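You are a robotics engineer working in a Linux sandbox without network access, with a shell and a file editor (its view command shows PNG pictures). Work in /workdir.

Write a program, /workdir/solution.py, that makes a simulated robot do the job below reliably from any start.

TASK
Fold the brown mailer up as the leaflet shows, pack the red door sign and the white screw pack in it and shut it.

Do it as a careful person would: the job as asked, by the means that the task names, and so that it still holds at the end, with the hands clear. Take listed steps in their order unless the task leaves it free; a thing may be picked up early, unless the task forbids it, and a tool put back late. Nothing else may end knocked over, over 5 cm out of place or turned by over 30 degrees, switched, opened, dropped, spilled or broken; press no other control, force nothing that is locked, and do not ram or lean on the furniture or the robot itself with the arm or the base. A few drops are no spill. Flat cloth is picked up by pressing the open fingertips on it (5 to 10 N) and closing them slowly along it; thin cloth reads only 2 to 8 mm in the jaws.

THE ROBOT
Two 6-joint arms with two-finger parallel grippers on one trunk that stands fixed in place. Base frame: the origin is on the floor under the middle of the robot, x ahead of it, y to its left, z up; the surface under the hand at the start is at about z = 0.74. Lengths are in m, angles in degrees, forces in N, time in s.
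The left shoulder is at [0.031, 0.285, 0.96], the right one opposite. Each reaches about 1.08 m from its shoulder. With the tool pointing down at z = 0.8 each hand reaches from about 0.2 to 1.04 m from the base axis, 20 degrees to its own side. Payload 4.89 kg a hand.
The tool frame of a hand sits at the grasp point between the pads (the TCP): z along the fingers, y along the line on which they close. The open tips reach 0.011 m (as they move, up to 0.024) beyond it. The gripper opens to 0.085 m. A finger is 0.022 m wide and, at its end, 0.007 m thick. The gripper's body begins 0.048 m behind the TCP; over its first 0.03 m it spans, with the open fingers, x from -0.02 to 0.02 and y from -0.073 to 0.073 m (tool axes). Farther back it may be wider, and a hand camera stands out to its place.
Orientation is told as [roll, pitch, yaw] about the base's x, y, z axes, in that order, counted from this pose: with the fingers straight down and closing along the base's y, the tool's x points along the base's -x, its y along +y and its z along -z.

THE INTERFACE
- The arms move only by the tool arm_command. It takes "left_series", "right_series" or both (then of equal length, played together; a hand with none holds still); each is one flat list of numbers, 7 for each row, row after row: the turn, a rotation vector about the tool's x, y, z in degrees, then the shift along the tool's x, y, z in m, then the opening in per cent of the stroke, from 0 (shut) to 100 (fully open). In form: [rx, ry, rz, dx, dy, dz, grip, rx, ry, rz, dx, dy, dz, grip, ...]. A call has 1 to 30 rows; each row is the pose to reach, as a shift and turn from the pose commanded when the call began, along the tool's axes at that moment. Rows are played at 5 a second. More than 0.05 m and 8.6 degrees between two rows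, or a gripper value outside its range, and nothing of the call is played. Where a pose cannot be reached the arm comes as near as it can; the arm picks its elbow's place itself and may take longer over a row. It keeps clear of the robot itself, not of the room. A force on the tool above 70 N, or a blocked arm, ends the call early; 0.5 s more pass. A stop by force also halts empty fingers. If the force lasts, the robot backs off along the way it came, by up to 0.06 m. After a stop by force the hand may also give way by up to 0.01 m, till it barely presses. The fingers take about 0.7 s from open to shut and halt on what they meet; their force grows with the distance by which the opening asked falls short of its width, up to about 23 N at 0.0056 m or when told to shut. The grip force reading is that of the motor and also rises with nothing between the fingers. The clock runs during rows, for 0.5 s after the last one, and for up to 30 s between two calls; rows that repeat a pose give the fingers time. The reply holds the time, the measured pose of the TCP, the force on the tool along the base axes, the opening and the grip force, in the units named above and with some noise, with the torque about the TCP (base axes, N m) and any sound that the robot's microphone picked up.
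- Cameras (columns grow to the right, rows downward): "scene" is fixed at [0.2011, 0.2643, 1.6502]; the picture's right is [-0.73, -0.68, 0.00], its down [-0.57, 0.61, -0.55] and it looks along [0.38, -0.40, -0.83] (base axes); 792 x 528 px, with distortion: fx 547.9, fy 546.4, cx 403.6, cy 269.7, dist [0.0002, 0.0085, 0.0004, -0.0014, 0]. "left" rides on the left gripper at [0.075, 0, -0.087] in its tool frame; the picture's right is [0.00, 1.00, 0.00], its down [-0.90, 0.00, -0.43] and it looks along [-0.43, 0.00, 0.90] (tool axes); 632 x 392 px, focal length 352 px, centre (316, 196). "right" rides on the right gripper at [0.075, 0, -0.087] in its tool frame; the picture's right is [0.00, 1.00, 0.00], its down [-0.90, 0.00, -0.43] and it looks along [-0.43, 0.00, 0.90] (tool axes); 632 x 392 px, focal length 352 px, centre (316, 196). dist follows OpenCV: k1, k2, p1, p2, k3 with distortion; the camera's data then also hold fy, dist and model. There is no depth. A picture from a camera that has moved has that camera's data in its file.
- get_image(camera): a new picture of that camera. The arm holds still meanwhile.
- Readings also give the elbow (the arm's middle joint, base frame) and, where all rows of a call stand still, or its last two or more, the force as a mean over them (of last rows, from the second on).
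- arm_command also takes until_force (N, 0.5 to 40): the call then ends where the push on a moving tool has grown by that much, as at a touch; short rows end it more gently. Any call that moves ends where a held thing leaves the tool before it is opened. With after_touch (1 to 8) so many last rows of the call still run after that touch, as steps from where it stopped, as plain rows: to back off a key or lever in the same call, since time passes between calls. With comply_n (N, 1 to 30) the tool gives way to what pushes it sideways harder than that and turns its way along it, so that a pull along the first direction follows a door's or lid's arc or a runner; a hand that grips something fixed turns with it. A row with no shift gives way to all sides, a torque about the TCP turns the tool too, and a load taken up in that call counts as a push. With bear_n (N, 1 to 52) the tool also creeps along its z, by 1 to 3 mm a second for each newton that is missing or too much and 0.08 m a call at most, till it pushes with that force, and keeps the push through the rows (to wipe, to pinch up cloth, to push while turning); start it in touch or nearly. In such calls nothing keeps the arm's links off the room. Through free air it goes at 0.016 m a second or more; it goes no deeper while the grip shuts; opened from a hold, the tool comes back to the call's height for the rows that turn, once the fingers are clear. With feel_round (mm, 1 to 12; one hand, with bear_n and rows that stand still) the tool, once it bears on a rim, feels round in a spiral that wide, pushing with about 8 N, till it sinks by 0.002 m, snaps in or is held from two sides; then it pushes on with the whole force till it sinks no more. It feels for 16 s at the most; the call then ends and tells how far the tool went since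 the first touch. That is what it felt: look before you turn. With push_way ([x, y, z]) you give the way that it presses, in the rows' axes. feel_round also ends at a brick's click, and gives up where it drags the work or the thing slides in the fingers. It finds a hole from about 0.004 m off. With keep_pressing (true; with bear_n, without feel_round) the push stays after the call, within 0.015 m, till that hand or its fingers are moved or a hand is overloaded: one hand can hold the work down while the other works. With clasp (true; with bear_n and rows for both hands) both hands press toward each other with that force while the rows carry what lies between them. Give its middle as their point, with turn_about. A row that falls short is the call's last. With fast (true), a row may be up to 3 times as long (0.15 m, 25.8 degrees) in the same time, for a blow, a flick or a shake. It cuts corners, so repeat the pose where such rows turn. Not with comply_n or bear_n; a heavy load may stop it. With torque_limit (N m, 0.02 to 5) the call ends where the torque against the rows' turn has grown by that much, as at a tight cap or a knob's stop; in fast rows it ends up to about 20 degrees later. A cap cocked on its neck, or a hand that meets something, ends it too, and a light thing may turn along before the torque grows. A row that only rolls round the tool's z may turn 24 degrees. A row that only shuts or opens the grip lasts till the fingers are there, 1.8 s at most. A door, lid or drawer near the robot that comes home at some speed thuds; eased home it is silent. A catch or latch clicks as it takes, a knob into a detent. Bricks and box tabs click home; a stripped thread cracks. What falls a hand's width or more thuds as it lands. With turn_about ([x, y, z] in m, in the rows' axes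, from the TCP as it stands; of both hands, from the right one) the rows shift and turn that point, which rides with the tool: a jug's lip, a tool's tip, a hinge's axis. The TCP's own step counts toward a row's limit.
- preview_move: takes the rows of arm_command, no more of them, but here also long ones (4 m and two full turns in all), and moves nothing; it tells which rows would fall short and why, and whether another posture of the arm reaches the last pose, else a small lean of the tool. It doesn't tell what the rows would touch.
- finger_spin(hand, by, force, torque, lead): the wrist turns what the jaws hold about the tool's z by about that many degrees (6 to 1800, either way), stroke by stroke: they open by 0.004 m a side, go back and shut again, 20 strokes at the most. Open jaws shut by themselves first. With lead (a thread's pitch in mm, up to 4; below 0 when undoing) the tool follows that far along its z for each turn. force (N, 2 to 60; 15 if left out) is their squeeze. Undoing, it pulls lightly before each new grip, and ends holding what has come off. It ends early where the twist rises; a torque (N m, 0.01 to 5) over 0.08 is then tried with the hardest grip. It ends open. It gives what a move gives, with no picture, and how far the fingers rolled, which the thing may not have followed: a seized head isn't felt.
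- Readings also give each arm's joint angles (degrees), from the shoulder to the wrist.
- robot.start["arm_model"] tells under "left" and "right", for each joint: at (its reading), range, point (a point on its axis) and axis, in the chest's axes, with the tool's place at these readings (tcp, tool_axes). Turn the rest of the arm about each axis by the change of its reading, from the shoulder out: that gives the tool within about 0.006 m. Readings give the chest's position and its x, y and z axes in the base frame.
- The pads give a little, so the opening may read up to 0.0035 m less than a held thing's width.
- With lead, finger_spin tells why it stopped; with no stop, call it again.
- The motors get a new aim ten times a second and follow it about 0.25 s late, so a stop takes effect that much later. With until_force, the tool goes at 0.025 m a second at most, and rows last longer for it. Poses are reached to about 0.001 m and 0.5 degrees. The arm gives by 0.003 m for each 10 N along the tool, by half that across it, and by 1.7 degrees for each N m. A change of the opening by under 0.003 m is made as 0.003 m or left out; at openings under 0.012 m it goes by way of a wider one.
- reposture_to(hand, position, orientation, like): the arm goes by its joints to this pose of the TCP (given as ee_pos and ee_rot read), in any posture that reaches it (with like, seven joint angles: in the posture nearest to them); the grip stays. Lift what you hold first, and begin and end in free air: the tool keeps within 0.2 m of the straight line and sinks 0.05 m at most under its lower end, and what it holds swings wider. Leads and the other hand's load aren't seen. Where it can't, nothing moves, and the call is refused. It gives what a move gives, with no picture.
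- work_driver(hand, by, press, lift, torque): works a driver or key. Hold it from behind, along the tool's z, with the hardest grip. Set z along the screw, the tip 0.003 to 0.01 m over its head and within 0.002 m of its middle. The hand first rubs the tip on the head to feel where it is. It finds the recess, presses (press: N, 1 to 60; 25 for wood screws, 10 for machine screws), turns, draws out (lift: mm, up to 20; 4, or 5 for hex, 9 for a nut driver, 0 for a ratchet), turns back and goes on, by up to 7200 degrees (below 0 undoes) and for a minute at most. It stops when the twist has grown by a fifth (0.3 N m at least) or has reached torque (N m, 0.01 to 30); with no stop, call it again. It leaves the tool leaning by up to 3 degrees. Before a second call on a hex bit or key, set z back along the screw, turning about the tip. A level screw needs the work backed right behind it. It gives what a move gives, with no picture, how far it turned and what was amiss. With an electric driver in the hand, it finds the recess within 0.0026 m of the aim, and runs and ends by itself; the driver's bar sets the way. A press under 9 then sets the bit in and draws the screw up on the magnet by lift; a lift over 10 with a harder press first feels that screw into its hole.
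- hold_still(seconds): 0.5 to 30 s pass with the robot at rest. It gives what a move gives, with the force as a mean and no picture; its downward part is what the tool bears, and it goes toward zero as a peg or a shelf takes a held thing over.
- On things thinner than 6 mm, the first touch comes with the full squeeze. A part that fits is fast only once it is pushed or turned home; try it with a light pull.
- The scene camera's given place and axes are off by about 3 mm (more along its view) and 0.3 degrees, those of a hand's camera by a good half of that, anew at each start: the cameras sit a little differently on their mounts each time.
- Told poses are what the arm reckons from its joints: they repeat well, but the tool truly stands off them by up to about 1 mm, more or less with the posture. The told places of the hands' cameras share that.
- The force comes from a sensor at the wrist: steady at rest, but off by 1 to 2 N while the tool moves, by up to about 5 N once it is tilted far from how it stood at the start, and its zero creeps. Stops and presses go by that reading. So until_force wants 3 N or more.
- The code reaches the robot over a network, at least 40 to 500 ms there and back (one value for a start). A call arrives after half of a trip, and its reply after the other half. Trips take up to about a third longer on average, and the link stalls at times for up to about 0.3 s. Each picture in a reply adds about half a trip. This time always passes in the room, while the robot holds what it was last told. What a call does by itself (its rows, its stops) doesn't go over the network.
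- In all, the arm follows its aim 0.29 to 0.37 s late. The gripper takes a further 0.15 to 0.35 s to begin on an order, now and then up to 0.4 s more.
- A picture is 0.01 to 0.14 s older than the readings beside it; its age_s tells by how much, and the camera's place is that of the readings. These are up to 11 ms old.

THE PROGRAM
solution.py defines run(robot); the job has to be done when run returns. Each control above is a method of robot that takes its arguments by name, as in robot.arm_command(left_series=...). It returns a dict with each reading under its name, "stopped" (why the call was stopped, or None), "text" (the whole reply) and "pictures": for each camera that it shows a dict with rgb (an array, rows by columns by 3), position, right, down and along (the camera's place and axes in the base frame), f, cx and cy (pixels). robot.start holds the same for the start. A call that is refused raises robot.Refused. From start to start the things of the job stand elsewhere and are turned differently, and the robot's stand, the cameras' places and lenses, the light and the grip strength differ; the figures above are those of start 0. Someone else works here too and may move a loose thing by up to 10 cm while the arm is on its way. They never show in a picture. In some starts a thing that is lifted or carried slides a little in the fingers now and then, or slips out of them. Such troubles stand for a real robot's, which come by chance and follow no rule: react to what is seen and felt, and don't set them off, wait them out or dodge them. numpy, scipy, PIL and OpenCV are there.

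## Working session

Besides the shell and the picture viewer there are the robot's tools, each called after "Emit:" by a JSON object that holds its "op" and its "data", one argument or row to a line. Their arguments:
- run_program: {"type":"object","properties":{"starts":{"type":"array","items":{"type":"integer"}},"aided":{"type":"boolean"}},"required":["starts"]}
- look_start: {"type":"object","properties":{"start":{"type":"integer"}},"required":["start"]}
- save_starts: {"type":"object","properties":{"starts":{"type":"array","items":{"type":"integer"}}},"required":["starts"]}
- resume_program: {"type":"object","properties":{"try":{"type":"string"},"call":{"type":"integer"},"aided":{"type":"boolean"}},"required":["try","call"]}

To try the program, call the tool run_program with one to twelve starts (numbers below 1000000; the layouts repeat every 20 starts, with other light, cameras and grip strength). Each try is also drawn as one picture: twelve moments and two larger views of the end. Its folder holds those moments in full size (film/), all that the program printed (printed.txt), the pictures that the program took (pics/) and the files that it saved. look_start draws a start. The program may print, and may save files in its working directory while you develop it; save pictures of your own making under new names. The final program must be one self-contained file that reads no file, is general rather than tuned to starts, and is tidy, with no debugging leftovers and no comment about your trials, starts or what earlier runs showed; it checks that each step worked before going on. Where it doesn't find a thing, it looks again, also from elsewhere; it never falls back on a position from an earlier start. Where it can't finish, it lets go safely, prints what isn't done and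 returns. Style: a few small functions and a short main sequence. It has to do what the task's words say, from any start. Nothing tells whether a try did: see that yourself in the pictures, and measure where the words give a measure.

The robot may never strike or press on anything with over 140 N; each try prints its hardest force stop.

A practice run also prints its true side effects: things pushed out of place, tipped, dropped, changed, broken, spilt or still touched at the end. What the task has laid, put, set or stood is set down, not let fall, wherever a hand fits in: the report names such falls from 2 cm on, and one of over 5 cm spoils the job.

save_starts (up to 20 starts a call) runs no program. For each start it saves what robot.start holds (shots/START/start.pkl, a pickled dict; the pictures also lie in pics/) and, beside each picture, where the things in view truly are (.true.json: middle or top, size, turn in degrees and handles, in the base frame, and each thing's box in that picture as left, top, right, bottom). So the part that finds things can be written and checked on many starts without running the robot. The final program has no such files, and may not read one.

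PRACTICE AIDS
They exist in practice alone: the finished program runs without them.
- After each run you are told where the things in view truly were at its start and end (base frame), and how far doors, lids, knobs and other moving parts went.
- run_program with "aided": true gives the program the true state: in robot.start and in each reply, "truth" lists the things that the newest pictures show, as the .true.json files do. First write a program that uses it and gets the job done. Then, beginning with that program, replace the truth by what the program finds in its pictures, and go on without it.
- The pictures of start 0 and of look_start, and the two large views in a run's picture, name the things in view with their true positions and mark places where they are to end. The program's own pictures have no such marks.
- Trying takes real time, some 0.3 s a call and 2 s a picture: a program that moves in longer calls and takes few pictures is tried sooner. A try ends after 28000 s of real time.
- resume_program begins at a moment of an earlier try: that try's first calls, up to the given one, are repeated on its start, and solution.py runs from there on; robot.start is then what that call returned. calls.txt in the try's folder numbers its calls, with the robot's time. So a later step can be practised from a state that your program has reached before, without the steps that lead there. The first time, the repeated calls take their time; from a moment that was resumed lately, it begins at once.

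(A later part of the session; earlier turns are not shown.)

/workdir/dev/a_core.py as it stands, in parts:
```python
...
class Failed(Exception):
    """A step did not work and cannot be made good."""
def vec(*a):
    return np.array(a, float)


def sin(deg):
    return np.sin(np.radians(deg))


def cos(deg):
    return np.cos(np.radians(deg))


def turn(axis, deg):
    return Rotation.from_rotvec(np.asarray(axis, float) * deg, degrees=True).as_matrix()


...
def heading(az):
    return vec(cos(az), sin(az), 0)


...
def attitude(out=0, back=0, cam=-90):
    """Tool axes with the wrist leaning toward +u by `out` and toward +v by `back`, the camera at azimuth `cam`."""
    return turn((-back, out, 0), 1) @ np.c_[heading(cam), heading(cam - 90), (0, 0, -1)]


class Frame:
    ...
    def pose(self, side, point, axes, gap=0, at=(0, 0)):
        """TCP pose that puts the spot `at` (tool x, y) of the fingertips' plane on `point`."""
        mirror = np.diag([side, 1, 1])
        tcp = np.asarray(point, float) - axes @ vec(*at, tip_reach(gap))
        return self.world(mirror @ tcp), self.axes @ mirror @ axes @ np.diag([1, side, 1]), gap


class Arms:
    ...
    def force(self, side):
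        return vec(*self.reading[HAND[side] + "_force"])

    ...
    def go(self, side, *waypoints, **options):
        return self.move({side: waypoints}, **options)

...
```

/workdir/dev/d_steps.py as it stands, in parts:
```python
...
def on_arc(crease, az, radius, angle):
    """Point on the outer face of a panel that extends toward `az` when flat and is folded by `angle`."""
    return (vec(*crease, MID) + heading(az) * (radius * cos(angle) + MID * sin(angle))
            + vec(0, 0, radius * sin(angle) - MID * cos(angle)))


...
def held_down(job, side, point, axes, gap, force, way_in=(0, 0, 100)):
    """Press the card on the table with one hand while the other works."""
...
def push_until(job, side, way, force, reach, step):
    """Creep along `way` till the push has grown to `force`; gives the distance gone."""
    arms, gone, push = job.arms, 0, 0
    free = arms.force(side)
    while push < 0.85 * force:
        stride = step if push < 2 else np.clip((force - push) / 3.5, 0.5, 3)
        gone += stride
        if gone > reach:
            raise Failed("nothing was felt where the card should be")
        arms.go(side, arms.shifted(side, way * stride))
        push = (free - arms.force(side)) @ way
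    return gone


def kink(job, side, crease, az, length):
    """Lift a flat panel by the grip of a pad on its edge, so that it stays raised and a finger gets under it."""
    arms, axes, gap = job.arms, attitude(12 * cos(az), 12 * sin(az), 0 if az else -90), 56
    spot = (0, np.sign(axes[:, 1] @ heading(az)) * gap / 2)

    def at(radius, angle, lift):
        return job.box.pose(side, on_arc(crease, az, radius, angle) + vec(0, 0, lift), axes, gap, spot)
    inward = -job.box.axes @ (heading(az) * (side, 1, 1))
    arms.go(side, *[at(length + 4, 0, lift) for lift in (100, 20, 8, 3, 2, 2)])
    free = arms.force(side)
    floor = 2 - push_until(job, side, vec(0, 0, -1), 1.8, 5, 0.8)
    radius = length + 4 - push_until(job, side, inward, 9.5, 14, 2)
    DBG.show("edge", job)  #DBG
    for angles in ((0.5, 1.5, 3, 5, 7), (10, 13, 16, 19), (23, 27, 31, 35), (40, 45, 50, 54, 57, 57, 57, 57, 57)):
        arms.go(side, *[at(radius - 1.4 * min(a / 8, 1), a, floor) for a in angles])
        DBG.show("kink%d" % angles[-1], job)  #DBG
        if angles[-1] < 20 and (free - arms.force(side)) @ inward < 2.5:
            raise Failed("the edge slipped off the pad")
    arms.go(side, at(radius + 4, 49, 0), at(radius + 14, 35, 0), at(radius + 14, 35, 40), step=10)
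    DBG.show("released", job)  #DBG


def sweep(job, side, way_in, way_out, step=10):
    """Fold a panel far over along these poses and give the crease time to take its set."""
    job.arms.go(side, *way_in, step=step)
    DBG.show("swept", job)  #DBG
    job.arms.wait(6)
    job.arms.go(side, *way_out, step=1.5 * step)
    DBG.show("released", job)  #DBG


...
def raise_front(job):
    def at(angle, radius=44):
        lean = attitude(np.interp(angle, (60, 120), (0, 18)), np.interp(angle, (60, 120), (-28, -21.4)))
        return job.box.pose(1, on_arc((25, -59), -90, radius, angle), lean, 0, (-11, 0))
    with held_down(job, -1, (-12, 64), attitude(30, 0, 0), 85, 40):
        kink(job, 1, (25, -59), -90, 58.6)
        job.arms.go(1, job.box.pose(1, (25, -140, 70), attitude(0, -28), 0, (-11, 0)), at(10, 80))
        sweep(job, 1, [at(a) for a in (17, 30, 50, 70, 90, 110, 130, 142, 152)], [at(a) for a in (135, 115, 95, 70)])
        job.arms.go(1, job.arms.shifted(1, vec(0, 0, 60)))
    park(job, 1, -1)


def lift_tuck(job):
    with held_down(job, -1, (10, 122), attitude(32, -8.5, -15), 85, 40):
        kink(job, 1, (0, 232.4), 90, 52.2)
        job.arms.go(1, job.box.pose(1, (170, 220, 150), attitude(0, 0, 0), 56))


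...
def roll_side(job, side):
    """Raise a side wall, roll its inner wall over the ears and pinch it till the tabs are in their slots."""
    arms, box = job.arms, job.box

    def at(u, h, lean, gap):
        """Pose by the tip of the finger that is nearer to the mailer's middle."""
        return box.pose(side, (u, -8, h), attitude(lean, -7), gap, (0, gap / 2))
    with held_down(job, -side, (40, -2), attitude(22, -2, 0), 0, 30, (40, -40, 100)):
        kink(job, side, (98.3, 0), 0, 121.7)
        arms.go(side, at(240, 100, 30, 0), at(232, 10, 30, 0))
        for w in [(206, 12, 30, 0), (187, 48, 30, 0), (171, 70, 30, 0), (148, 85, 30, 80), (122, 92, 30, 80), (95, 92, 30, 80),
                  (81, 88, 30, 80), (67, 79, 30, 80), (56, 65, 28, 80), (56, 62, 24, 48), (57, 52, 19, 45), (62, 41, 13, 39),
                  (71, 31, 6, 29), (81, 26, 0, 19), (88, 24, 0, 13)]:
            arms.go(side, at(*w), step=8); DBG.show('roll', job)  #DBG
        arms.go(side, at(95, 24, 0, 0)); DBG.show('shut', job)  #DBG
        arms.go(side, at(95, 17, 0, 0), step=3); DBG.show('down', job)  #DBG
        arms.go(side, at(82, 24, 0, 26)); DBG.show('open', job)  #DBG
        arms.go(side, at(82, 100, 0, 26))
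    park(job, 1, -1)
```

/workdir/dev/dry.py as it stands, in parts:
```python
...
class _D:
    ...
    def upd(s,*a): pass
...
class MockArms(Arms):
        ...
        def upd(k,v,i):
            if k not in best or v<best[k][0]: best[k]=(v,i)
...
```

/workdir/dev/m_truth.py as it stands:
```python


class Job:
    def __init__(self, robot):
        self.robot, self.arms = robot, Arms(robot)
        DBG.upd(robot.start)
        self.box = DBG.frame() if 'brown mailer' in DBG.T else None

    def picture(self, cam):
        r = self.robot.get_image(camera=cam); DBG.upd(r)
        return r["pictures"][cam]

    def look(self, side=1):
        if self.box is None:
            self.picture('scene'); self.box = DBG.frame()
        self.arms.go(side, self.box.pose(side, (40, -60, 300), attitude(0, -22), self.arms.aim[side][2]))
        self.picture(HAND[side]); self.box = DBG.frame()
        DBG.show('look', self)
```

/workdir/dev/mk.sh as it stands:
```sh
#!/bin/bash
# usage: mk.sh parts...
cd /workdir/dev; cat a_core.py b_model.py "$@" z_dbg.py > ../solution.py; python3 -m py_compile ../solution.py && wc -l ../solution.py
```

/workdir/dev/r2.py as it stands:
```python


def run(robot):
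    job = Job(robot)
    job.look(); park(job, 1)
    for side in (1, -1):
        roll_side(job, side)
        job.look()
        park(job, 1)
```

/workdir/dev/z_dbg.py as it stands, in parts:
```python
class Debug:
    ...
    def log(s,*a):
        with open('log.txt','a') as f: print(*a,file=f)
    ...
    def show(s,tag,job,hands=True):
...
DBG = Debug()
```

```bash
cd /workdir/dev; cat dry.py t5.py; sed -n 1,200p check.py
```

```text
"""dry run: plays step functions against a mock, reports clearances per move"""
from check import *
import check,inspect
class _D:
    def show(s,*a,**k): pass
    def reply(s,*a): pass
    def upd(s,*a): pass
ns['DBG']=_D()
def load(*files):
    for f in files: exec(compile(open('/workdir/dev/'+f).read(),f,'exec'),ns)
    globals().update(ns)
_cache={}
def pts(g):
    g=int(round(g/4)*4)
    if g not in _cache: _cache[g]=hand_parts(g)
    return _cache[g]
check.cloud=lambda pose:{k:v@pose[1].T+pose[0] for k,v in pts(pose[2]).items()}
class MockArms(Arms):
    def __init__(s,job):
        s.job=job; s.q={sd:home(sd) for sd in HAND}; s.aim={sd:(*fk(sd,s.q[sd])[:2],85.) for sd in HAND}; s.t=0; s.n=0; s.reading={'text':'','stopped':None}; s.quiet=False
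    def measured(s,side): return s.aim[side]
    def force(s,side): s.n+=1; return vec(0,0,100*s.n)
    def wait(s,t): s.t+=t
    def move(s,paths,step=40,**o):
        rows=s.rows(paths,step); n=len(rows[next(iter(rows))]); s.t+=n*.2+.8*(1+(n-1)//30); J=s.job; f=J.box
        best={}; 
        def upd(k,v,i):
            if k not in best or v<best[k][0]: best[k]=(v,i)
        for i in range(n):
            for sd in rows: s.aim[sd]=rows[sd][i]; s.q[sd]=ik(sd,s.aim[sd],s.q[sd])
            if s.quiet: continue
            loc={sd:(f.local(s.aim[sd][0]),f.axes.T@s.aim[sd][1],s.aim[sd][2]) for sd in HAND}
            for sd in loc:
                low=min(v[:,2].min() for v in check.cloud(loc[sd]).values())
                if low<0: loc[sd]=(loc[sd][0]-vec(0,0,low),*loc[sd][1:])
            if np.linalg.norm(loc[1][0]-loc[-1][0])<330: upd('HANDS',hands(loc[1],loc[-1])-8,i)
            upd('ARMS',arms_clear(s.q[-1],s.q[1])-15,i)
            for sd in rows:
                L=links(sd,s.q[sd]); upd('LOW'+HAND[sd][0],(L[:,2]-L[:,3]).min()-740-25,i)
                e=np.linalg.norm(fk(sd,s.q[sd])[0]-s.aim[sd][0]); upd('REACH',8-e*4,i)
                upd('ROLL'+HAND[sd][0],158-abs(s.q[sd][5]),i); upd('ELBOW'+HAND[sd][0],163-s.q[sd][2],i); C=np.concatenate(list(check.cloud(s.aim[sd]).values())); upd('BODY',(C[:,0]-np.where(C[:,2]<870,165,105)).min(),i); upd('W2',abs(sin(s.q[sd][4]))*60-8,i)
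                for k,d in clear(loc[sd],J.folds,6).items():
                    if k[0]=='table' and k[1] in('pad','holder') or k[0] in J.moving: continue
                    upd(HAND[sd][0]+':%s/%s'%k,d,i)
        bad=['%s %.0f@%d/%d'%(k,*v,n) for k,v in best.items() if v[0]<6]
        if bad:
            st=[x for x in inspect.stack()[1:5] if x.filename.endswith('.py') and x.function not in('go','<module>')]
            print('  ','<'.join('%s:%d'%(x.function,x.lineno) for x in st[:2]),'; '.join(bad))
class MockJob:
    def __init__(s,x=470,y=0,yaw=-90):
        s.box=Frame(x,y,740,yaw); s.folds={}; s.moving=(); s.arms=MockArms(s)
    def look(s,*a,**k): pass
    def do(s,fn,*a,moving=(),then={}):
        t=s.arms.t; s.moving=moving; print(fn.__name__,*[x for x in a if isinstance(x,(int,str))]); fn(s,*a); s.folds.update(then); s.moving=()
        print('      [%.0f s]'%(s.arms.t-t))
def fake_push(job,side,way,force,reach,step):
    d=2 if way[2]<-.5 else 4
    job.arms.go(side,job.arms.shifted(side,way*d)); job.arms.t+=4; return d
import dry; from dry import *
load('d_steps.py'); from dry import *
ns['push_until']=fake_push
J=MockJob(*map(float,sys.argv[1:]))
J.do(park,-1,1)
J.do(raise_front,moving=("front","left front ear","right front ear"),then={"front":86})
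J.do(lift_tuck,moving=("tuck",),then={"tuck":28})
J.do(raise_back,moving=('back','lid','tuck','left back ear','right back ear','left wing','right wing'),then={'back':84,'lid':6})
J.box=Frame(540,J.box.origin[1],740,-90); J.do(park,1,-1)
for s in (1,-1):
    E=[HAND[s]+' '+e+' ear' for e in('front','back')]
    J.do(fold_ears,s,moving=E,then={e:88 for e in E})
for s in (1,-1):
    h=HAND[s]
    J.do(roll_side,s,moving=(h+' outer',h+' top',h+' inner',h+' front ear',h+' back ear'),then={h+' outer':90,h+' top':90,h+' inner':90})
print(J.arms.t)
"""offline clearance checks: hand vs card, hand vs hand, arm links"""
import sys,pickle,numpy as np
ns={}
exec(open('/workdir/dev/a_core.py').read()+open('/workdir/dev/b_model.py').read(),ns); globals().update(ns)
from scipy.spatial import cKDTree
np.set_printoptions(precision=1,suppress=True,linewidth=200)
def box(lo,hi,d=3):
    g=np.stack(np.meshgrid(*[np.linspace(a,b,max(2,int(abs(b-a)/d)+1)) for a,b in zip(lo,hi)],indexing='ij'),-1)
    m=np.ones(g.shape[:3],bool); m[1:-1,1:-1,1:-1]=0; return g[m]
def capsule(a,b,r,x,d=4):
    a,b=vec(*a),vec(*b); n=int(np.linalg.norm(b-a)/d)+2
    return np.array([(xx,*(a+(b-a)*t+r*vec(cos(k),sin(k)))) for t in np.linspace(0,1,n) for k in range(0,360,45) for xx in (-x,0,x)])
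def hand_parts(gap):
    """tool coordinates"""
    z=tip_reach(gap); w=gap/2; P={}
    two=lambda p: np.r_[p,p*[1,-1,1]]
    P['pad']=two(np.r_[box((-11,w,z-38),(11,w+6.8,z-2.5),2.5),box((-11,w,z-2.5),(11,w+3.5,z),2.5)])
    P['holder']=two(box((-7.5,w+6.8,z-40),(7.5,w+13,z-6)))
    t=gap/85; top=(59+9*t**.5,-66-26*t)
    P['link']=two(np.r_[capsule((w+8,z-45),(w+26,z-51),6,14),capsule((w+26,z-51),top,6,13.5),capsule((w+8,z-45),(14,-85),6,19.5),capsule(top,(30,-92),6,8)])
    P['body']=np.r_[box((-15,-22,-62),(15,22,-49),4),box((-15,-42,-100),(15,42,-70),5),[(37.5*cos(a),37.5*sin(a),zz) for a in range(0,360,12) for zz in range(-190,-95,6)]]
    P['wrist']=np.array([(42*cos(a),42*sin(a),zz) for a in range(0,360,12) for zz in range(-305,-190,8)])
    P['backbox']=box((-53,-18,-135),(-30,18,-86),4)
    P['camera']=np.r_[box((62,-14,-120),(98,14,-83),4),box((35,-6,-125),(62,6,-105),5)]
    return P
def poly_dist(p,poly):
    poly=np.array(poly,float); a=poly; b=np.roll(poly,-1,0); d=b-a
    t=np.clip(((p[:,None]-a)*d).sum(-1)/(d*d).sum(-1),0,1); dist=np.linalg.norm(p[:,None]-a-t[...,None]*d,axis=-1).min(1)
    cr=((a[:,1]>p[:,1:2])!=(b[:,1]>p[:,1:2]))&(p[:,:1]<a[:,0]+(p[:,1:2]-a[:,1])*d[:,0]/np.where(d[:,1]==0,1e-9,d[:,1]))
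    return np.where(cr.sum(1)%2==1,0,dist)
F0=Frame(0,0,0,0)
def cloud(pose): return {k:v@pose[1].T+pose[0] for k,v in hand_parts(pose[2]).items()}
def clear(pose,folds,lim=10):
    out={}; C=cloud(pose)
    for k,P in C.items():
        if P[:,2].min()<lim: out['table',k]=P[:,2].min()
    for n,(R,t) in placed_panels(folds).items():
        if abs(R[2,2])>.999 and abs(t[2])<.5: continue
        for k,P in C.items():
            q=(P-t)@R; m=np.abs(q[:,2]-MID)<lim+2
            if m.any():
                d=np.hypot(poly_dist(q[m,:2],PANELS[n][3]),np.maximum(np.abs(q[m,2]-MID)-MID,0)).min()
                if d<lim: out[n,k]=d
    return out
def report(tag,items,lim=8,skip=()):
    best={}
    for i,(pose,folds) in enumerate(items):
        for k,d in clear(pose,folds,lim).items():
            if k not in skip and (k not in best or d<best[k][0]): best[k]=(d,i)
    print(tag+':',', '.join('%s/%s %.0f@%d'%(*k,*v) for k,v in sorted(best.items(),key=lambda kv:kv[1][0])))
def hands(a,b):
    A=np.concatenate(list(cloud(a).values()));B=np.concatenate(list(cloud(b).values()))
    return cKDTree(A).query(B)[0].min()
ST=pickle.load(open('/workdir/shots/0/start.pkl','rb'))
def fk(side,q):
    m=ST['arm_model'][HAND[side]]; R=np.eye(3);t=np.zeros(3);pts=[];axs=[]
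    for i in (0,1,3,4,5,6):
        p=vec(*m['point'][i])*1000+[0,0,960]; ax=vec(*m['axis'][i]); ax/=np.linalg.norm(ax)
        pts.append(R@p+t);axs.append(R@ax); Q=turn(ax,q[len(pts)-1]-m['at'][i]); t=t+R@(p-Q@p);R=R@Q
    return R@(vec(*m['tcp'])*1000+[0,0,960])+t,R@np.array(m['tool_axes']).T,np.array(pts),np.array(axs)
def home(side): return np.array(ST['arm_model'][HAND[side]]['at'])[[0,1,3,4,5,6]]
def ik(side,pose,q):
    q=q.copy()
    for _ in range(200):
        p,R,pts,ax=fk(side,q); e=np.r_[(pose[0]-p)/300,Rotation.from_matrix(pose[1]@R.T).as_rotvec()]
        if np.abs(e).max()<1e-3: break
        J=np.r_[np.cross(ax,p-pts).T/300,ax.T]; d=np.linalg.solve(J.T@J+1e-4*np.eye(6),J.T@e); q+=np.degrees(d*min(1,.15/np.abs(d).max()))
    return q
def links(side,q):
    p,R,pts,ax=fk(side,q); seg=lambda a,b,r:[(*(a+(b-a)*t),r) for t in np.linspace(0,1,12)]
    w2=pts[4]; w3=p-R[:,2]*242
    return np.array(seg(pts[1],pts[2],58)+seg(pts[2],pts[3],45)+seg(pts[3],w2,43)+seg(w2+(w2-pts[3])*.0,w3,43)+seg(w2,w2+(w2-w3)*.25,43)+seg(w3-R[:,2]*25,p-R[:,2]*110,42))
def arms_clear(ql,qr):
    a,b=links(-1,ql),links(1,qr)
    return (np.linalg.norm(a[:,None,:3]-b[None,:,:3],axis=-1)-a[:,None,3]-b[None,:,3]).min()
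def pushed(pose,folds,name,start=200,stop=-40,also=()):
    """angle of the panel at which it meets the hand, coming from `start`"""
    C=np.concatenate(list(cloud(pose).values())); st=-1 if start>stop else 1
    for a in range(start,stop,st):
        pl=placed_panels({**folds,name:a})
        for n in (name,*also):
            R,t=pl[n]; q=(C-t)@R; m=np.abs(q[:,2]-MID)<MID+.3
            if m.any() and poly_dist(q[m,:2],PANELS[n][3]).min()<.5: return a
    return None
```

```bash
cd /workdir/dev; python3 - <<'E'
s=open('d_steps.py').read()
old=s[s.index("def kink("):s.index("def sweep")]
new='''def kink(job, side, crease, az, radius, facing, top):
    """Lift a flat panel by the grip of a pad on its edge that looks toward `facing`, so that it stays raised."""
    arms, rim, gap = job.arms, heading(facing), 56
    axes = attitude(8 * cos(facing), 8 * sin(facing), 0)

    def at(out, angle, lift):
        point = on_arc(crease, az, radius, angle) + turn(heading(az - 90), angle) @ rim * out + vec(0, 0, lift)
        return job.box.pose(side, point, axes, gap, (0, np.sign(axes[:, 1] @ rim) * gap / 2))
    inward = -job.box.axes @ (rim * (side, 1, 1))
    arms.go(side, *[at(4, 0, lift) for lift in (100, 20, 8, 3, 2, 2)])
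    free = arms.force(side)
    floor = 2 - push_until(job, side, vec(0, 0, -1), 1.8, 5, 0.8)
    out = 4 - push_until(job, side, inward, 9.5, 14, 2)
    DBG.show("edge", job)  #DBG
    for t in np.linspace(0, 1, 21)[1:].reshape(4, 5):
        arms.go(side, *[at(out - 1.4 * min(a / 8, 1), a, floor) for a in top * t ** 1.3])
        DBG.show("kink%d" % (top * t[-1] ** 1.3), job)  #DBG
    if (free - arms.force(side)) @ inward < 2.5:
        raise Failed("the edge slipped off the pad")
    arms.go(side, at(out + 8, top - 8, 0), at(out + 18, top - 20, 0), at(out + 18, top - 20, 40), step=10)
    DBG.show("released", job)  #DBG


'''
s=s.replace(old,new)
s=s.replace("kink(job, 1, (25, -59), -90, 58.6)","kink(job, 1, (25, -59), -90, 58.6, -90, 57)")
s=s.replace("kink(job, 1, (0, 232.4), 90, 52.2)","kink(job, 1, (0, 232.4), 90, 52.2, 90, 57)")
s=s.replace("(40, -2), attitude(22, -2, 0), 0, 30, (40, -40, 100)","(0, -2), attitude(22, -2, 0), 0, 30, (40, -40, 100)")
s=s.replace('''        kink(job, side, (98.3, 0), 0, 121.7)
        arms.go(side, at(240, 100, 30, 0), at(232, 10, 30, 0))
''','''        kink(job, side, (98.3, -59.5), 0, 42, -90, 42)
        arms.go(side, box.pose(side, (170, -80, 110), attitude(15, 0, -45), 30), at(245, 100, 30, 0), at(236, 12, 30, 0))
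''')
open('d_steps.py','w').write(s)
E
python3 t5.py 2>&1 | tail -32; ./mk.sh d_steps.py m_truth.py r2.py
```

```text
park -1 1
      [2 s]
raise_front
Traceback (most recent call last):
  File "/workdir/dev/t5.py", line 6, in <module>
    J.do(raise_front,moving=("front","left front ear","right front ear"),then={"front":86})
    ~~~~^^^^^^^^^^^^^^^^^^^^^^^^^^^^^^^^^^^^^^^^^^^^^^^^^^^^^^^^^^^^^^^^^^^^^^^^^^^^^^^^^^^
  File "/workdir/dev/dry.py", line 54, in do
    t=s.arms.t; s.moving=moving; print(fn.__name__,*[x for x in a if isinstance(x,(int,str))]); fn(s,*a); s.folds.update(then); s.moving=()
                                                                                                ~~^^^^^^
  File "d_steps.py", line 103, in raise_front
    kink(job, 1, (25, -59), -90, 58.6, -90, 57)
    ~~~~^^^^^^^^^^^^^^^^^^^^^^^^^^^^^^^^^^^^^^^
  File "d_steps.py", line 70, in kink
    raise Failed("the edge slipped off the pad")
Failed: the edge slipped off the pad
430 ../solution.py
```

```bash
cd /workdir/dev; sed -i 's/s.n+=1; return vec(0,0,100\*s.n)/return vec(*[np.nan]*3)/' dry.py; python3 t5.py 2>&1 | tail -32
```

```text
      [34 s]
raise_back
      [47 s]
park 1 -1
      [1 s]
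fold_ears 1
   sweep:77<fold_ear:139 r:right wing/backbox 5@12/17
   sweep:80<fold_ear:139 r:right wing/backbox 5@2/8
      [44 s]
fold_ears -1
   sweep:77<fold_ear:139 l:left wing/backbox 5@12/17
   sweep:80<fold_ear:139 l:left wing/backbox 5@2/8
      [44 s]
roll_side 1
   held_down:28<__enter__:141 l:lid/link 4@13/16
   held_down:30<__enter__:141 l:lid/link 4@0/5
   roll_side:164<do:54 HANDS 2@0/1
   roll_side:164<do:54 HANDS -4@0/1
   roll_side:164<do:54 HANDS 2@0/1
   roll_side:167<do:54 HANDS 0@0/1
   held_down:35<__exit__:148 HANDS -1@4/8; l:lid/link 4@2/8
      [64 s]
roll_side -1
   held_down:28<__enter__:141 r:lid/link 4@13/16
   held_down:30<__enter__:141 r:lid/link 4@0/5
   roll_side:164<do:54 HANDS 2@0/1
   roll_side:164<do:54 HANDS -4@0/1
   roll_side:164<do:54 HANDS 2@0/1
   roll_side:167<do:54 HANDS 0@0/1
   held_down:35<__exit__:148 HANDS -1@4/8; r:lid/link 4@2/8
      [64 s]
353.5999999999999
```

Emit:
{"op": "resume_program", "data": {
  "try": "023_start3",
  "call": 101,
  "aided": true
}}

```text
start 3: the program crashed; ended at 290 s after 19 calls; force stops 0; side effects: mailer is still touched; mailer right side is still touched; picture: runs/031_start3/film.png
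truly, at the start (base frame, m): brown mailer middle [0.486, -0.084, 0.741], turned -88.0 degrees; red door sign middle [0.502, 0.289, 0.748], turned 66.0 degrees; brown mailer inside top [0.49, -0.084, 0.743], turned -88.0 degrees; white screw pack middle [0.503, -0.363, 0.748], turned -127.0 degrees; brown mailer right inner wall middle [0.491, -0.278, 0.741], turned to 0.0 degrees (shut 90.0, open 0.0); brown mailer right wall top middle [0.491, -0.245, 0.741], turned to 0.0 degrees (shut 90.0, open 0.0); brown mailer left lid wing middle [0.66, 0.029, 0.741], turned to 0.0 degrees (shut 90.0, open 0.0); brown mailer right outer wall middle [0.49, -0.212, 0.741], turned to -0.0 degrees (shut 90.0, open 0.0); brown mailer right back ear middle [0.577, -0.203, 0.741], turned to 0.0 degrees (shut 90.0, open 0.0); brown mailer left back ear middle [0.57, 0.039, 0.741], turned to 0.0 degrees (shut 90.0, open 0.0); brown mailer left inner wall middle [0.481, 0.109, 0.741], turned to 0.0 degrees (shut 90.0, open 0.0); brown mailer right front ear middle [0.402, -0.208, 0.741], turned to -0.0 degrees (shut 90.0, open 0.0); brown mailer right lid wing middle [0.666, -0.188, 0.741], turned to 0.0 degrees (shut 90.0, open 0.0); brown mailer left wall top middle [0.482, 0.076, 0.741], turned to 0.0 degrees (shut 90.0, open 0.0); brown mailer left outer wall middle [0.483, 0.044, 0.741], turned to -0.0 degrees (shut 90.0, open 0.0); orange t-shirt middle [0.647, -0.69, 0.775], its own corners (two of the hem, then the upper outer ends) [[0.567, -0.685, 0.742], [0.642, -0.667, 0.741], [0.664, -0.788, 0.741], [0.587, -0.617, 0.743]], the middle of its top edge [0.739, -0.742, 0.742], 17% lying open
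truly, at the end (base frame, m): brown mailer middle [0.542, -0.086, 0.741], turned -89.0 degrees; red door sign middle [0.502, 0.289, 0.748], turned 66.0 degrees; brown mailer inside top [0.546, -0.086, 0.743], turned -89.0 degrees; brown mailer right outer wall middle [0.545, -0.214, 0.741], turned to 0.0 degrees (shut 90.0, open 0.0); brown mailer right front ear middle [0.507, -0.183, 0.773], turned to 87.1 degrees (shut 90.0, open 0.0); brown mailer right wall top middle [0.545, -0.247, 0.741], turned to -0.0 degrees (shut 90.0, open 0.0); brown mailer front wall middle [0.478, -0.087, 0.77], turned to 82.0 degrees (shut 90.0, open 0.0); brown mailer right inner wall middle [0.546, -0.279, 0.742], turned to 1.0 degrees (shut 90.0, open 0.0); brown mailer back wall middle [0.608, -0.084, 0.77], turned to 75.9 degrees (shut 90.0, open 0.0); brown mailer right back ear middle [0.584, -0.181, 0.775], turned to 86.5 degrees (shut 90.0, open 0.0); brown mailer left front ear middle [0.502, 0.009, 0.773], turned to 87.6 degrees (shut 90.0, open 0.0); brown mailer left back ear middle [0.58, 0.012, 0.775], turned to 86.3 degrees (shut 90.0, open 0.0); brown mailer lid middle [0.62, -0.084, 0.856], turned to 9.1 degrees (shut 90.0, open 0.0); brown mailer left outer wall middle [0.538, 0.042, 0.742], turned to 0.7 degrees (shut 90.0, open 0.0); brown mailer right lid wing middle [0.623, -0.193, 0.857], turned to 0.1 degrees (shut 90.0, open 0.0); brown mailer left lid wing middle [0.617, 0.025, 0.857], turned to 0.1 degrees (shut 90.0, open 0.0)
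truly, parts that move: brown mailer right inner wall turns from 90 (shut) to 0 (open) degrees: 0 at the start, 0 to 1 on the way, 1 at the end; brown mailer right wall top turns from 90 (shut) to 0 (open) degrees: 0 at the start, -1.1 to 0 on the way, -0 at the end; brown mailer left lid wing turns from 90 (shut) to 0 (open) degrees: 0 at the start, 0 to 0.1 on the way, 0.1 at the end; brown mailer right outer wall turns from 90 (shut) to 0 (open) degrees: -0 at the start, -0 to 0.1 on the way, 0 at the end; brown mailer right back ear turns from 90 (shut) to 0 (open) degrees: 0 at the start, 0 to 86.6 on the way, 86.5 at the end; brown mailer left back ear turns from 90 (shut) to 0 (open) degrees: 0 at the start, 0 to 86.4 on the way, 86.3 at the end; brown mailer left inner wall turns from 90 (shut) to 0 (open) degrees: 0 at the start, 0 to 0.9 on the way, 0.9 at the end; brown mailer right front ear turns from 90 (shut) to 0 (open) degrees: -0 at the start, -0 to 87.1 on the way, 87.1 at the end
Traceback (most recent call last):
  File "solution.py", line 381, in run
    roll_side(job, side)
    ~~~~~~~~~^^^^^^^^^^^
  File "solution.py", line 346, in roll_side
    kink(job, side, (98.3, -59.5), 0, 42, -90, 42)
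    ~~~~^^^^^^^^^^^^^^^^^^^^^^^^^^^^^^^^^^^^^^^^^^
  File "solution.py", line 251, in kink
    out = 4 - push_until(job, side, inward, 9.5, 14, 2)
              ~~~~~~~~~~^^^^^^^^^^^^^^^^^^^^^^^^^^^^^^^
  File "solution.py", line 233, in push_until
    raise Failed("nothing was felt where the card should be")
<run_path>.Failed: nothing was felt where the card should be
```

```bash
cd /workdir/runs; cat 031_start3/log.txt | cut -c1-200 | sed -E 's/ t[0-9]+//'; cat 031_start3/printed.txt
```

```text
look L[-259.7,-40.3,199.4] F[-0.0,0.2,-0.5] g0.0 R[40.6,-59.6,300.0] F[0.7,2.2,0.6] g84.8 | d[0.0,0.0] 0.0 front=82 lbe=86 lfe=88 lt=-1 lid=9 rbe=87 rfe=87 tuck=27
hold L[10.2,-1.4,6.8] F[-3.5,-6.4,25.6] g0.0 R[259.9,-40.4,199.4] F[0.5,0.1,0.6] g84.8 | d[0.3,-0.2] -0.3 back=76 rt=-1
Traceback (most recent call last):
  File "solution.py", line 381, in run
    roll_side(job, side)
    ~~~~~~~~~^^^^^^^^^^^
  File "solution.py", line 346, in roll_side
    kink(job, side, (98.3, -59.5), 0, 42, -90, 42)
    ~~~~^^^^^^^^^^^^^^^^^^^^^^^^^^^^^^^^^^^^^^^^^^
  File "solution.py", line 251, in kink
    out = 4 - push_until(job, side, inward, 9.5, 14, 2)
              ~~~~~~~~~~^^^^^^^^^^^^^^^^^^^^^^^^^^^^^^^
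  File "solution.py", line 233, in push_until
    raise Failed("nothing was felt where the card should be")
<run_path>.Failed: nothing was felt where the card should be
```

```bash
cd /workdir/dev; python3 - <<'E'
s=open('d_steps.py').read()
s=s.replace('''    with held_down(job, -side, (0, -2), attitude(22, -2, 0), 0, 30, (40, -40, 100)):
        kink(job, side, (98.3, -59.5), 0, 42, -90, 42)
''','''    with held_down(job, -side, (-55, -2), attitude(22, -2, 0), 0, 42, (40, -40, 100)):
        kink(job, side, (98.3, -59.5), 0, 52, -90, 42)
    with held_down(job, -side, (40, -2), attitude(22, -2, 0), 0, 30, (40, -40, 100)):
''')
s=s.replace('''        push = (free - arms.force(side)) @ way
''','''        push = (free - arms.force(side)) @ way
        DBG.log('   push %.1f %.1f' % (gone, push))  #DBG
''')
s=s.replace("inward, 9.5, 14, 2)","inward, 8.5, 14, 2)")
open('d_steps.py','w').write(s)
s=open('dry.py').read()
s=s.replace("    def upd(s,*a): pass","    def upd(s,*a): pass\n    def log(s,*a): pass")
open('dry.py','w').write(s)
E
python3 t5.py 2>&1 | tail -12; ./mk.sh d_steps.py m_truth.py r2.py
```

```text
   held_down:30<__enter__:141 l:lid/link 4@0/5
   held_down:35<__exit__:148 l:lid/link 4@2/8
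      [71 s]
roll_side -1
   held_down:28<__enter__:141 r:lid/link 4@13/16
   held_down:30<__enter__:141 r:lid/link 4@0/7
   held_down:35<__exit__:148 r:lid/link 4@2/8
   held_down:28<__enter__:141 r:lid/link 4@4/7
   held_down:30<__enter__:141 r:lid/link 4@0/5
   held_down:35<__exit__:148 r:lid/link 4@2/8
      [71 s]
367.1999999999998
432 ../solution.py
```

Emit:
{"op": "resume_program", "data": {
  "try": "023_start3",
  "call": 101,
  "aided": true
}}

```text
start 3: the program crashed; ended at 372 s after 60 calls; force stops 0; side effects: mailer is still touched; picture: runs/032_start3/film.png
truly, at the start (base frame, m): brown mailer middle [0.486, -0.084, 0.741], turned -88.0 degrees; red door sign middle [0.502, 0.289, 0.748], turned 66.0 degrees; brown mailer inside top [0.49, -0.084, 0.743], turned -88.0 degrees; white screw pack middle [0.503, -0.363, 0.748], turned -127.0 degrees; brown mailer right inner wall middle [0.491, -0.278, 0.741], turned to 0.0 degrees (shut 90.0, open 0.0); brown mailer right wall top middle [0.491, -0.245, 0.741], turned to 0.0 degrees (shut 90.0, open 0.0); brown mailer left lid wing middle [0.66, 0.029, 0.741], turned to 0.0 degrees (shut 90.0, open 0.0); brown mailer right outer wall middle [0.49, -0.212, 0.741], turned to -0.0 degrees (shut 90.0, open 0.0); brown mailer right back ear middle [0.577, -0.203, 0.741], turned to 0.0 degrees (shut 90.0, open 0.0); brown mailer left back ear middle [0.57, 0.039, 0.741], turned to 0.0 degrees (shut 90.0, open 0.0); brown mailer left inner wall middle [0.481, 0.109, 0.741], turned to 0.0 degrees (shut 90.0, open 0.0); brown mailer right front ear middle [0.402, -0.208, 0.741], turned to -0.0 degrees (shut 90.0, open 0.0); brown mailer right lid wing middle [0.666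, -0.188, 0.741], turned to 0.0 degrees (shut 90.0, open 0.0); brown mailer left wall top middle [0.482, 0.076, 0.741], turned to 0.0 degrees (shut 90.0, open 0.0); brown mailer left outer wall middle [0.483, 0.044, 0.741], turned to -0.0 degrees (shut 90.0, open 0.0); orange t-shirt middle [0.647, -0.69, 0.775], its own corners (two of the hem, then the upper outer ends) [[0.567, -0.685, 0.742], [0.642, -0.667, 0.741], [0.664, -0.788, 0.741], [0.587, -0.617, 0.743]], the middle of its top edge [0.739, -0.742, 0.742], 17% lying open
truly, at the end (base frame, m): brown mailer middle [0.541, -0.086, 0.741], turned -90.0 degrees; red door sign middle [0.502, 0.289, 0.748], turned 66.0 degrees; brown mailer inside top [0.545, -0.086, 0.743], turned -90.0 degrees; brown mailer left front ear middle [0.503, 0.01, 0.773], turned to 87.5 degrees (shut 90.0, open 0.0); brown mailer left back ear middle [0.578, 0.01, 0.773], turned to 86.3 degrees (shut 90.0, open 0.0); brown mailer left outer wall middle [0.54, 0.042, 0.742], turned to 0.6 degrees (shut 90.0, open 0.0); brown mailer left wall top middle [0.54, 0.075, 0.742], turned to -0.9 degrees (shut 90.0, open 0.0); brown mailer front wall middle [0.477, -0.086, 0.77], turned to 81.8 degrees (shut 90.0, open 0.0); brown mailer left inner wall middle [0.54, 0.107, 0.742], turned to 0.9 degrees (shut 90.0, open 0.0); brown mailer back wall middle [0.604, -0.086, 0.771], turned to 80.8 degrees (shut 90.0, open 0.0); brown mailer left lid wing middle [0.609, 0.023, 0.858], turned to 0.1 degrees (shut 90.0, open 0.0); brown mailer lid middle [0.609, -0.086, 0.857], turned to 8.9 degrees (shut 90.0, open 0.0); brown mailer tuck flap middle [0.598, -0.086, 0.938], turned to 27.1 degrees (shut 90.0, open 0.0); brown mailer right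 lid wing middle [0.609, -0.195, 0.858], turned to 0.1 degrees (shut 90.0, open 0.0); mailer leaflet middle [0.942, -0.066, 0.873], turned -90.0 degrees
truly, parts that move: brown mailer right inner wall turns from 90 (shut) to 0 (open) degrees: 0 at the start, -41.9 to 123.7 on the way, 69.4 at the end; brown mailer right wall top turns from 90 (shut) to 0 (open) degrees: 0 at the start, -20.1 to 57.6 on the way, 29.7 at the end; brown mailer left lid wing turns from 90 (shut) to 0 (open) degrees: 0 at the start, 0 to 0.1 on the way, 0.1 at the end; brown mailer right outer wall turns from 90 (shut) to 0 (open) degrees: -0 at the start, -0 to 92.5 on the way, 51.6 at the end; brown mailer right back ear turns from 90 (shut) to 0 (open) degrees: 0 at the start, 0 to 101.4 on the way, 86.6 at the end; brown mailer left back ear turns from 90 (shut) to 0 (open) degrees: 0 at the start, 0 to 86.4 on the way, 86.3 at the end; brown mailer left inner wall turns from 90 (shut) to 0 (open) degrees: 0 at the start, 0 to 0.9 on the way, 0.9 at the end; brown mailer right front ear turns from 90 (shut) to 0 (open) degrees: -0 at the start, -0 to 106.8 on the way, 87.1 at the end
Traceback (most recent call last):
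  File "solution.py", line 383, in run
    roll_side(job, side)
    ~~~~~~~~~^^^^^^^^^^^
  File "solution.py", line 347, in roll_side
    kink(job, side, (98.3, -59.5), 0, 52, -90, 42)
    ~~~~^^^^^^^^^^^^^^^^^^^^^^^^^^^^^^^^^^^^^^^^^^
  File "solution.py", line 258, in kink
    raise Failed("the edge slipped off the pad")
<run_path>.Failed: the edge slipped off the pad
```

```bash
cd /workdir/runs; cat 032_start3/log.txt | cut -c1-200 | sed -E 's/ t[0-9]+//' | sed -E '/^(roll|kink)/s/ L\[[^]]*\] F\[[^]]*\] g0.0 R/ R/' | head -42; cat 032_start3/printed.txt | tail -3
```

```text
look L[-259.7,-40.3,199.4] F[-0.0,0.2,-0.5] g0.0 R[40.6,-59.6,300.0] F[0.7,2.2,0.6] g84.8 | d[0.0,0.0] 0.0 front=82 lbe=86 lfe=88 lt=-1 lid=9 rbe=87 rfe=87 tuck=27
hold L[64.3,-1.9,6.8] F[-4.7,-7.4,32.9] g0.0 R[259.8,-40.5,199.5] F[-0.0,0.9,1.3] g84.8 | d[0.2,-0.2] -0.3 back=76 ri=1 rt=-1
   push 0.8 0.3
   push 1.6 4.2
   push 2.0 2.5
   push 3.7 2.6
   push 5.4 5.9
   push 6.1 6.5
   push 6.7 8.1
edge L[64.7,-1.1,6.9] F[-3.3,-5.3,31.9] g0.0 R[149.8,-31.5,4.5] F[2.4,-7.1,4.2] g56.7 | d[0.6,0.0] 0.0 
kink6 R[149.4,-30.2,7.8] F[2.7,-6.2,-0.1] g56.4 | d[0.4,0.8] 0.4 ro=4
kink17 R[147.9,-29.8,17.3] F[2.5,-4.6,-1.9] g56.4 | d[0.6,1.0] 0.5 ro=14
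kink28 R[144.1,-29.9,27.3] F[2.4,-3.5,-1.3] g56.4 | d[0.6,1.0] 0.5 ro=24
kink42 R[137.9,-29.4,37.3] F[3.4,-4.3,-0.3] g56.4 | d[0.6,1.0] 0.5 ro=35
released L[64.5,0.6,6.9] F[-2.2,-1.3,31.1] g0.0 R[146.5,-47.2,62.4] F[0.1,0.9,0.2] g55.6 | d[0.6,1.0] 0.5 ro=10
hold L[-30.9,-1.9,6.7] F[-2.7,-5.7,25.4] g0.0 R[146.6,-47.1,62.2] F[0.6,1.2,0.9] g55.6 | d[0.2,0.8] 0.3 
roll R[207.1,-8.0,11.0] F[5.3,1.1,0.6] g0.0 | d[-0.1,0.8] 0.3 ri=-42 ro=43 rt=-20
roll R[186.4,-7.2,47.2] F[1.2,1.6,1.0] g0.0 | d[-0.1,0.8] 0.3 ri=-17 ro=51 rt=-4
roll R[170.4,-8.1,68.6] F[0.9,0.5,0.4] g0.0 | d[-0.1,0.8] 0.3 ri=-9 ro=58 rt=-1
roll R[182.1,-6.6,63.9] F[0.7,0.6,0.1] g80.9 | d[-0.1,0.8] 0.3 ri=-7 ro=70
roll R[156.5,-6.8,71.2] F[1.1,0.8,-0.1] g80.9 | d[-0.1,0.8] 0.3 rbe=88 rfe=88 ro=85
roll R[129.4,-6.5,71.3] F[1.9,0.5,0.0] g80.9 | d[-0.1,0.8] 0.3 rbe=91 rfe=92 ri=6 ro=91 rt=9
roll R[115.5,-6.4,67.9] F[1.8,2.1,2.4] g81.1 | d[-0.1,0.9] 0.2 rbe=97 rfe=103 ri=22 ro=92 rt=13
roll R[102.0,-6.5,59.6] F[2.5,2.5,3.2] g81.6 | d[-0.1,0.9] 0.2 rbe=99 rfe=107 ri=29 rt=30
roll R[91.1,-7.0,46.9] F[1.5,0.9,3.8] g81.9 | d[-0.1,0.9] 0.2 rbe=101 rt=58
roll R[77.8,-7.4,51.8] F[1.0,1.3,3.1] g48.9 | d[-0.1,0.9] 0.2 rbe=99 rfe=98 ri=41 rt=56
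roll R[77.8,-6.9,45.0] F[1.0,1.2,4.0] g44.7 | d[-0.1,0.9] 0.2 rbe=98 rfe=94 ri=52 ro=91 rt=58
roll R[80.0,-6.8,37.5] F[0.4,0.9,3.5] g39.3 | d[-0.1,1.0] 0.0 back=77 rbe=96 rfe=95 ri=76 rt=51
roll R[84.5,-6.8,33.0] F[0.7,0.0,10.9] g30.4 | d[-0.1,1.0] 0.0 rbe=92 rfe=90 ri=99 ro=90 rt=44
roll R[88.1,-6.9,30.1] F[-6.1,1.0,11.7] g25.2 | d[-0.1,1.0] 0.0 back=78 rbe=89 ri=111 ro=89 rt=43
roll R[90.3,-6.6,27.6] F[-7.8,1.7,10.8] g19.5 | d[0.0,1.0] 0.0 back=79 ri=116 rt=46
shut L[-30.8,-1.2,6.8] F[-1.7,-4.1,24.6] g0.0 R[95.1,-6.5,25.5] F[3.9,2.9,6.4] g9.1 | d[0.0,1.0] 0.0 back=80 rbe=90 ri=124 ro=90 rt=55
down L[-30.8,-1.2,6.8] F[-1.4,-3.5,23.8] g0.0 R[95.2,-6.6,25.3] F[5.3,-2.0,24.6] g9.1 | d[0.0,1.0] 0.0 back=81 ri=122 rt=57
open L[-30.8,-1.2,6.8] F[-1.4,-4.3,24.7] g0.0 R[94.1,-7.7,23.3] F[-0.8,1.4,1.3] g26.0 | d[0.0,1.0] 0.0 ri=116 ro=90 rt=49
look L[-261.0,-39.5,201.4] F[0.2,0.6,-1.2] g0.0 R[39.9,-60.4,299.1] F[1.1,1.5,0.1] g26.0 | d[0.0,0.0] 0.0 ri=69 rt=30
hold L[-261.0,-40.4,201.7] F[0.2,0.8,-1.3] g0.0 R[-66.3,-2.0,6.3] F[2.3,-7.5,37.8] g0.0 | d[0.0,-0.0] -0.0 rbe=87 rfe=87
   push 0.8 -0.2
   push 1.6 0.1
   push 2.4 1.7
   push 2.0 2.2
   push 3.8 2.4
   push 5.5 3.2
  File "solution.py", line 258, in kink
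    raise Failed("the edge slipped off the pad")
<run_path>.Failed: the edge slipped off the pad
```

```bash
cd /workdir/runs; cat 032_start3/log.txt | cut -c1-200 | sed -E 's/ t[0-9]+//' | tail -n +43
```

```text
   push 7.1 7.5
edge L[-151.5,-30.6,5.1] F[-2.0,-6.4,1.2] g56.7 R[-66.4,-1.4,6.3] F[2.1,-6.2,37.3] g0.0 | d[-0.1,0.0] -0.4 
kink6 L[-151.0,-28.3,10.8] F[0.2,0.4,-1.5] g55.9 R[-66.6,-1.4,6.2] F[2.1,-5.7,37.1] g0.0 | d[-0.1,0.0] -0.4 
kink17 L[-149.6,-27.4,19.4] F[-0.2,0.5,-1.2] g55.9 R[-66.7,-1.3,6.2] F[1.8,-5.8,37.1] g0.0 | d[-0.1,0.0] -0.4 
kink28 L[-145.7,-27.6,28.7] F[-0.3,0.4,-1.2] g55.9 R[-66.7,-1.3,6.2] F[1.8,-5.4,37.2] g0.0 | d[-0.1,0.9] -0.1 
kink42 L[-138.8,-27.2,39.0] F[0.2,-0.2,-1.3] g55.9 R[-66.7,-1.2,6.2] F[1.4,-5.1,37.4] g0.0 | d[-0.1,0.9] -0.1 
```

```bash
cd /workdir/runs; sed -n '/^def roll_side/,/^class Job/p' 026_start3/solution.py; cat 026_start3/log.txt | cut -c1-200 | sed -E 's/ t[0-9]+//' | sed -E '/^(roll|kink)/s/ L\[[^]]*\] F\[[^]]*\] g0.0 R/ R/' | sed -E 's/(front|back|lid|tuck|lbe|lfe|lt|li|lo)=-?[0-9]+ ?//g' | head -26
```

```text
def roll_side(job, side):
    """Raise a side wall, roll its inner wall over the ears and pinch it till the tabs are in their slots."""
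    arms, box = job.arms, job.box

    def at(u, h, lean, gap):
        """Pose by the tip of the finger that is nearer to the mailer's middle."""
        return box.pose(side, (u, -8, h), attitude(lean, -7), gap, (0, gap / 2))
    with held_down(job, -side, (40, -2), attitude(22, -2, 0), 0, 30, (40, -40, 100)):
        kink(job, side, (161, 0), 0, 59, 80)
        arms.go(side, at(235, 90, 30, 0), at(226, 10, 30, 0))
        for w in [(200, 12, 30, 0), (181, 30, 30, 0), (168, 50, 30, 0), (149, 67, 30, 0), (129, 78, 30, 80), (107, 85, 30, 80),
                  (84, 84, 30, 80), (66, 78, 30, 80), (58, 68, 28, 80), (58, 66, 26, 47), (59, 54, 20, 44), (62, 42, 13, 39),
                  (72, 30, 6, 28), (82, 25, 0, 18), (89, 24, 0, 12)]:
            arms.go(side, at(*w), step=8); DBG.show('roll', job)  #DBG
        arms.go(side, at(95, 24, 0, 0)); DBG.show('shut', job)  #DBG
        arms.go(side, at(82, 24, 0, 26)); DBG.show('open', job)  #DBG
        arms.go(side, at(82, 100, 0, 26))
    park(job, 1, -1)


class Job:
look L[-259.7,-40.3,199.4] F[0.3,0.4,-0.7] g0.0 R[40.6,-59.6,300.0] F[0.8,1.9,0.3] g84.8 | d[0.0,0.0] 0.0 rbe=87 rfe=87 
hold L[-30.5,-1.8,6.8] F[-2.1,-5.2,24.9] g0.0 R[260.1,-40.8,199.0] F[0.5,0.6,1.0] g84.8 | d[0.2,-0.1] -0.4 
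edge L[-30.5,-1.6,6.8] F[-2.5,-4.8,24.9] g0.0 R[192.5,-0.7,2.8] F[11.8,1.0,2.5] g57.2 | d[0.3,0.0] -0.4 ri=1 rt=-1
kinked R[144.2,-0.2,59.1] F[2.5,1.0,5.4] g56.4 | d[-0.0,0.2] -0.3 ri=74 rt=9
released L[-30.7,-1.3,6.8] F[-2.4,-3.8,24.3] g0.0 R[171.1,-0.7,101.5] F[0.3,0.7,0.1] g55.9 | d[0.1,0.1] -0.4 ri=38
roll R[199.2,-8.6,11.4] F[1.0,1.1,0.3] g0.0 | d[0.3,0.2] -0.3 ri=44 ro=2 rt=2
roll R[180.4,-8.3,28.5] F[1.9,0.9,0.6] g0.0 | d[0.2,0.2] -0.3 ri=59 ro=8 rt=6
roll R[168.1,-8.4,48.6] F[1.0,0.9,-0.2] g0.0 | d[0.2,0.2] -0.3 ro=22 rt=7
roll R[148.3,-8.1,66.3] F[1.9,1.1,0.0] g0.0 | d[0.2,0.2] -0.3 ri=60 ro=37 rt=8
roll R[163.4,-6.6,57.0] F[1.3,0.9,1.7] g80.9 | d[0.2,0.2] -0.3 ro=53
roll R[141.1,-6.5,64.6] F[1.2,0.8,0.9] g80.9 | d[0.2,0.2] -0.3 ri=56 ro=70 rt=7
roll R[118.3,-7.1,63.1] F[0.7,2.0,1.4] g80.9 | d[0.2,0.2] -0.3 rbe=88 rfe=88 ro=84
roll R[100.5,-7.0,57.8] F[1.7,0.5,1.5] g80.9 | d[0.2,0.2] -0.3 rbe=91 rfe=92 ri=65 ro=91 rt=9
roll R[93.1,-7.1,49.1] F[0.9,1.4,2.3] g80.9 | d[0.2,0.3] -0.5 rfe=92 ri=78 rt=12
roll R[78.4,-7.1,55.2] F[0.8,0.7,1.6] g47.3 | d[0.2,0.9] -0.4 rbe=90 rfe=90 ri=86 rt=9
roll R[78.8,-7.5,46.2] F[0.6,0.2,2.0] g43.2 | d[0.2,0.9] -0.4 rbe=91 rfe=92 ri=100 rt=11
roll R[80.4,-7.7,37.3] F[0.7,1.6,2.3] g39.3 | d[0.2,0.9] -0.4 rbe=90 rfe=90 ri=117 rt=10
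roll R[83.8,-7.7,31.1] F[-4.1,0.4,8.0] g32.8 | d[0.2,0.9] -0.4 rbe=90 ri=120 ro=90 rt=21
roll R[86.7,-7.4,29.5] F[-9.0,-0.5,11.9] g27.6 | d[0.4,0.9] -0.4 ri=118 rt=32
roll R[89.5,-7.4,28.5] F[-13.0,0.9,13.1] g23.1 | d[0.8,0.8] -0.2 ri=119 rt=37
shut L[-29.5,-0.7,7.1] F[0.7,-2.6,23.5] g0.0 R[91.8,-7.5,26.2] F[-7.3,2.8,8.1] g18.7 | d[1.2,0.8] -0.3 ri=119 rt=46
open L[-29.6,-0.7,7.1] F[0.2,-2.9,23.3] g0.0 R[93.4,-7.4,24.3] F[-2.4,2.9,2.8] g26.8 | d[1.2,0.8] -0.3 ri=120 rt=41
look L[-261.1,-41.4,200.9] F[-0.0,0.8,-0.8] g0.0 R[39.4,-60.0,299.3] F[0.6,2.1,-0.4] g26.5 | d[0.0,0.0] 0.0 ri=70 rt=23
hold L[-261.3,-41.8,201.4] F[0.0,-0.1,-0.3] g0.0 R[29.5,-1.6,6.5] F[1.2,-7.0,31.1] g0.0 | d[-0.2,-0.2] -0.2 rbe=87 rfe=87 ro=51
edge L[-192.1,-0.1,3.3] F[-10.2,1.5,1.3] g57.7 R[29.5,-1.2,6.5] F[1.3,-6.0,30.7] g0.0 | d[-0.1,0.0] 0.0 
kinked L[-145.7,-0.3,59.9] F[-3.9,-0.1,8.8] g57.2 R[29.6,-0.9,6.2] F[1.3,-5.0,30.2] g0.0 | d[-0.1,0.0] 0.0 
```

```bash
cd /workdir/runs; ls 032_start3/film 032_start3/pics
```

```text
032_start3/film:
00_259s.png
01_277s.png
02_277s.png
03_292s.png
04_309s.png
05_309s.png
06_326s.png
07_326s.png
08_343s.png
09_361s.png
10_361s.png
11_372s.png

032_start3/pics:
136_right.json
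136_right.png
184_right.json
184_right.png
```

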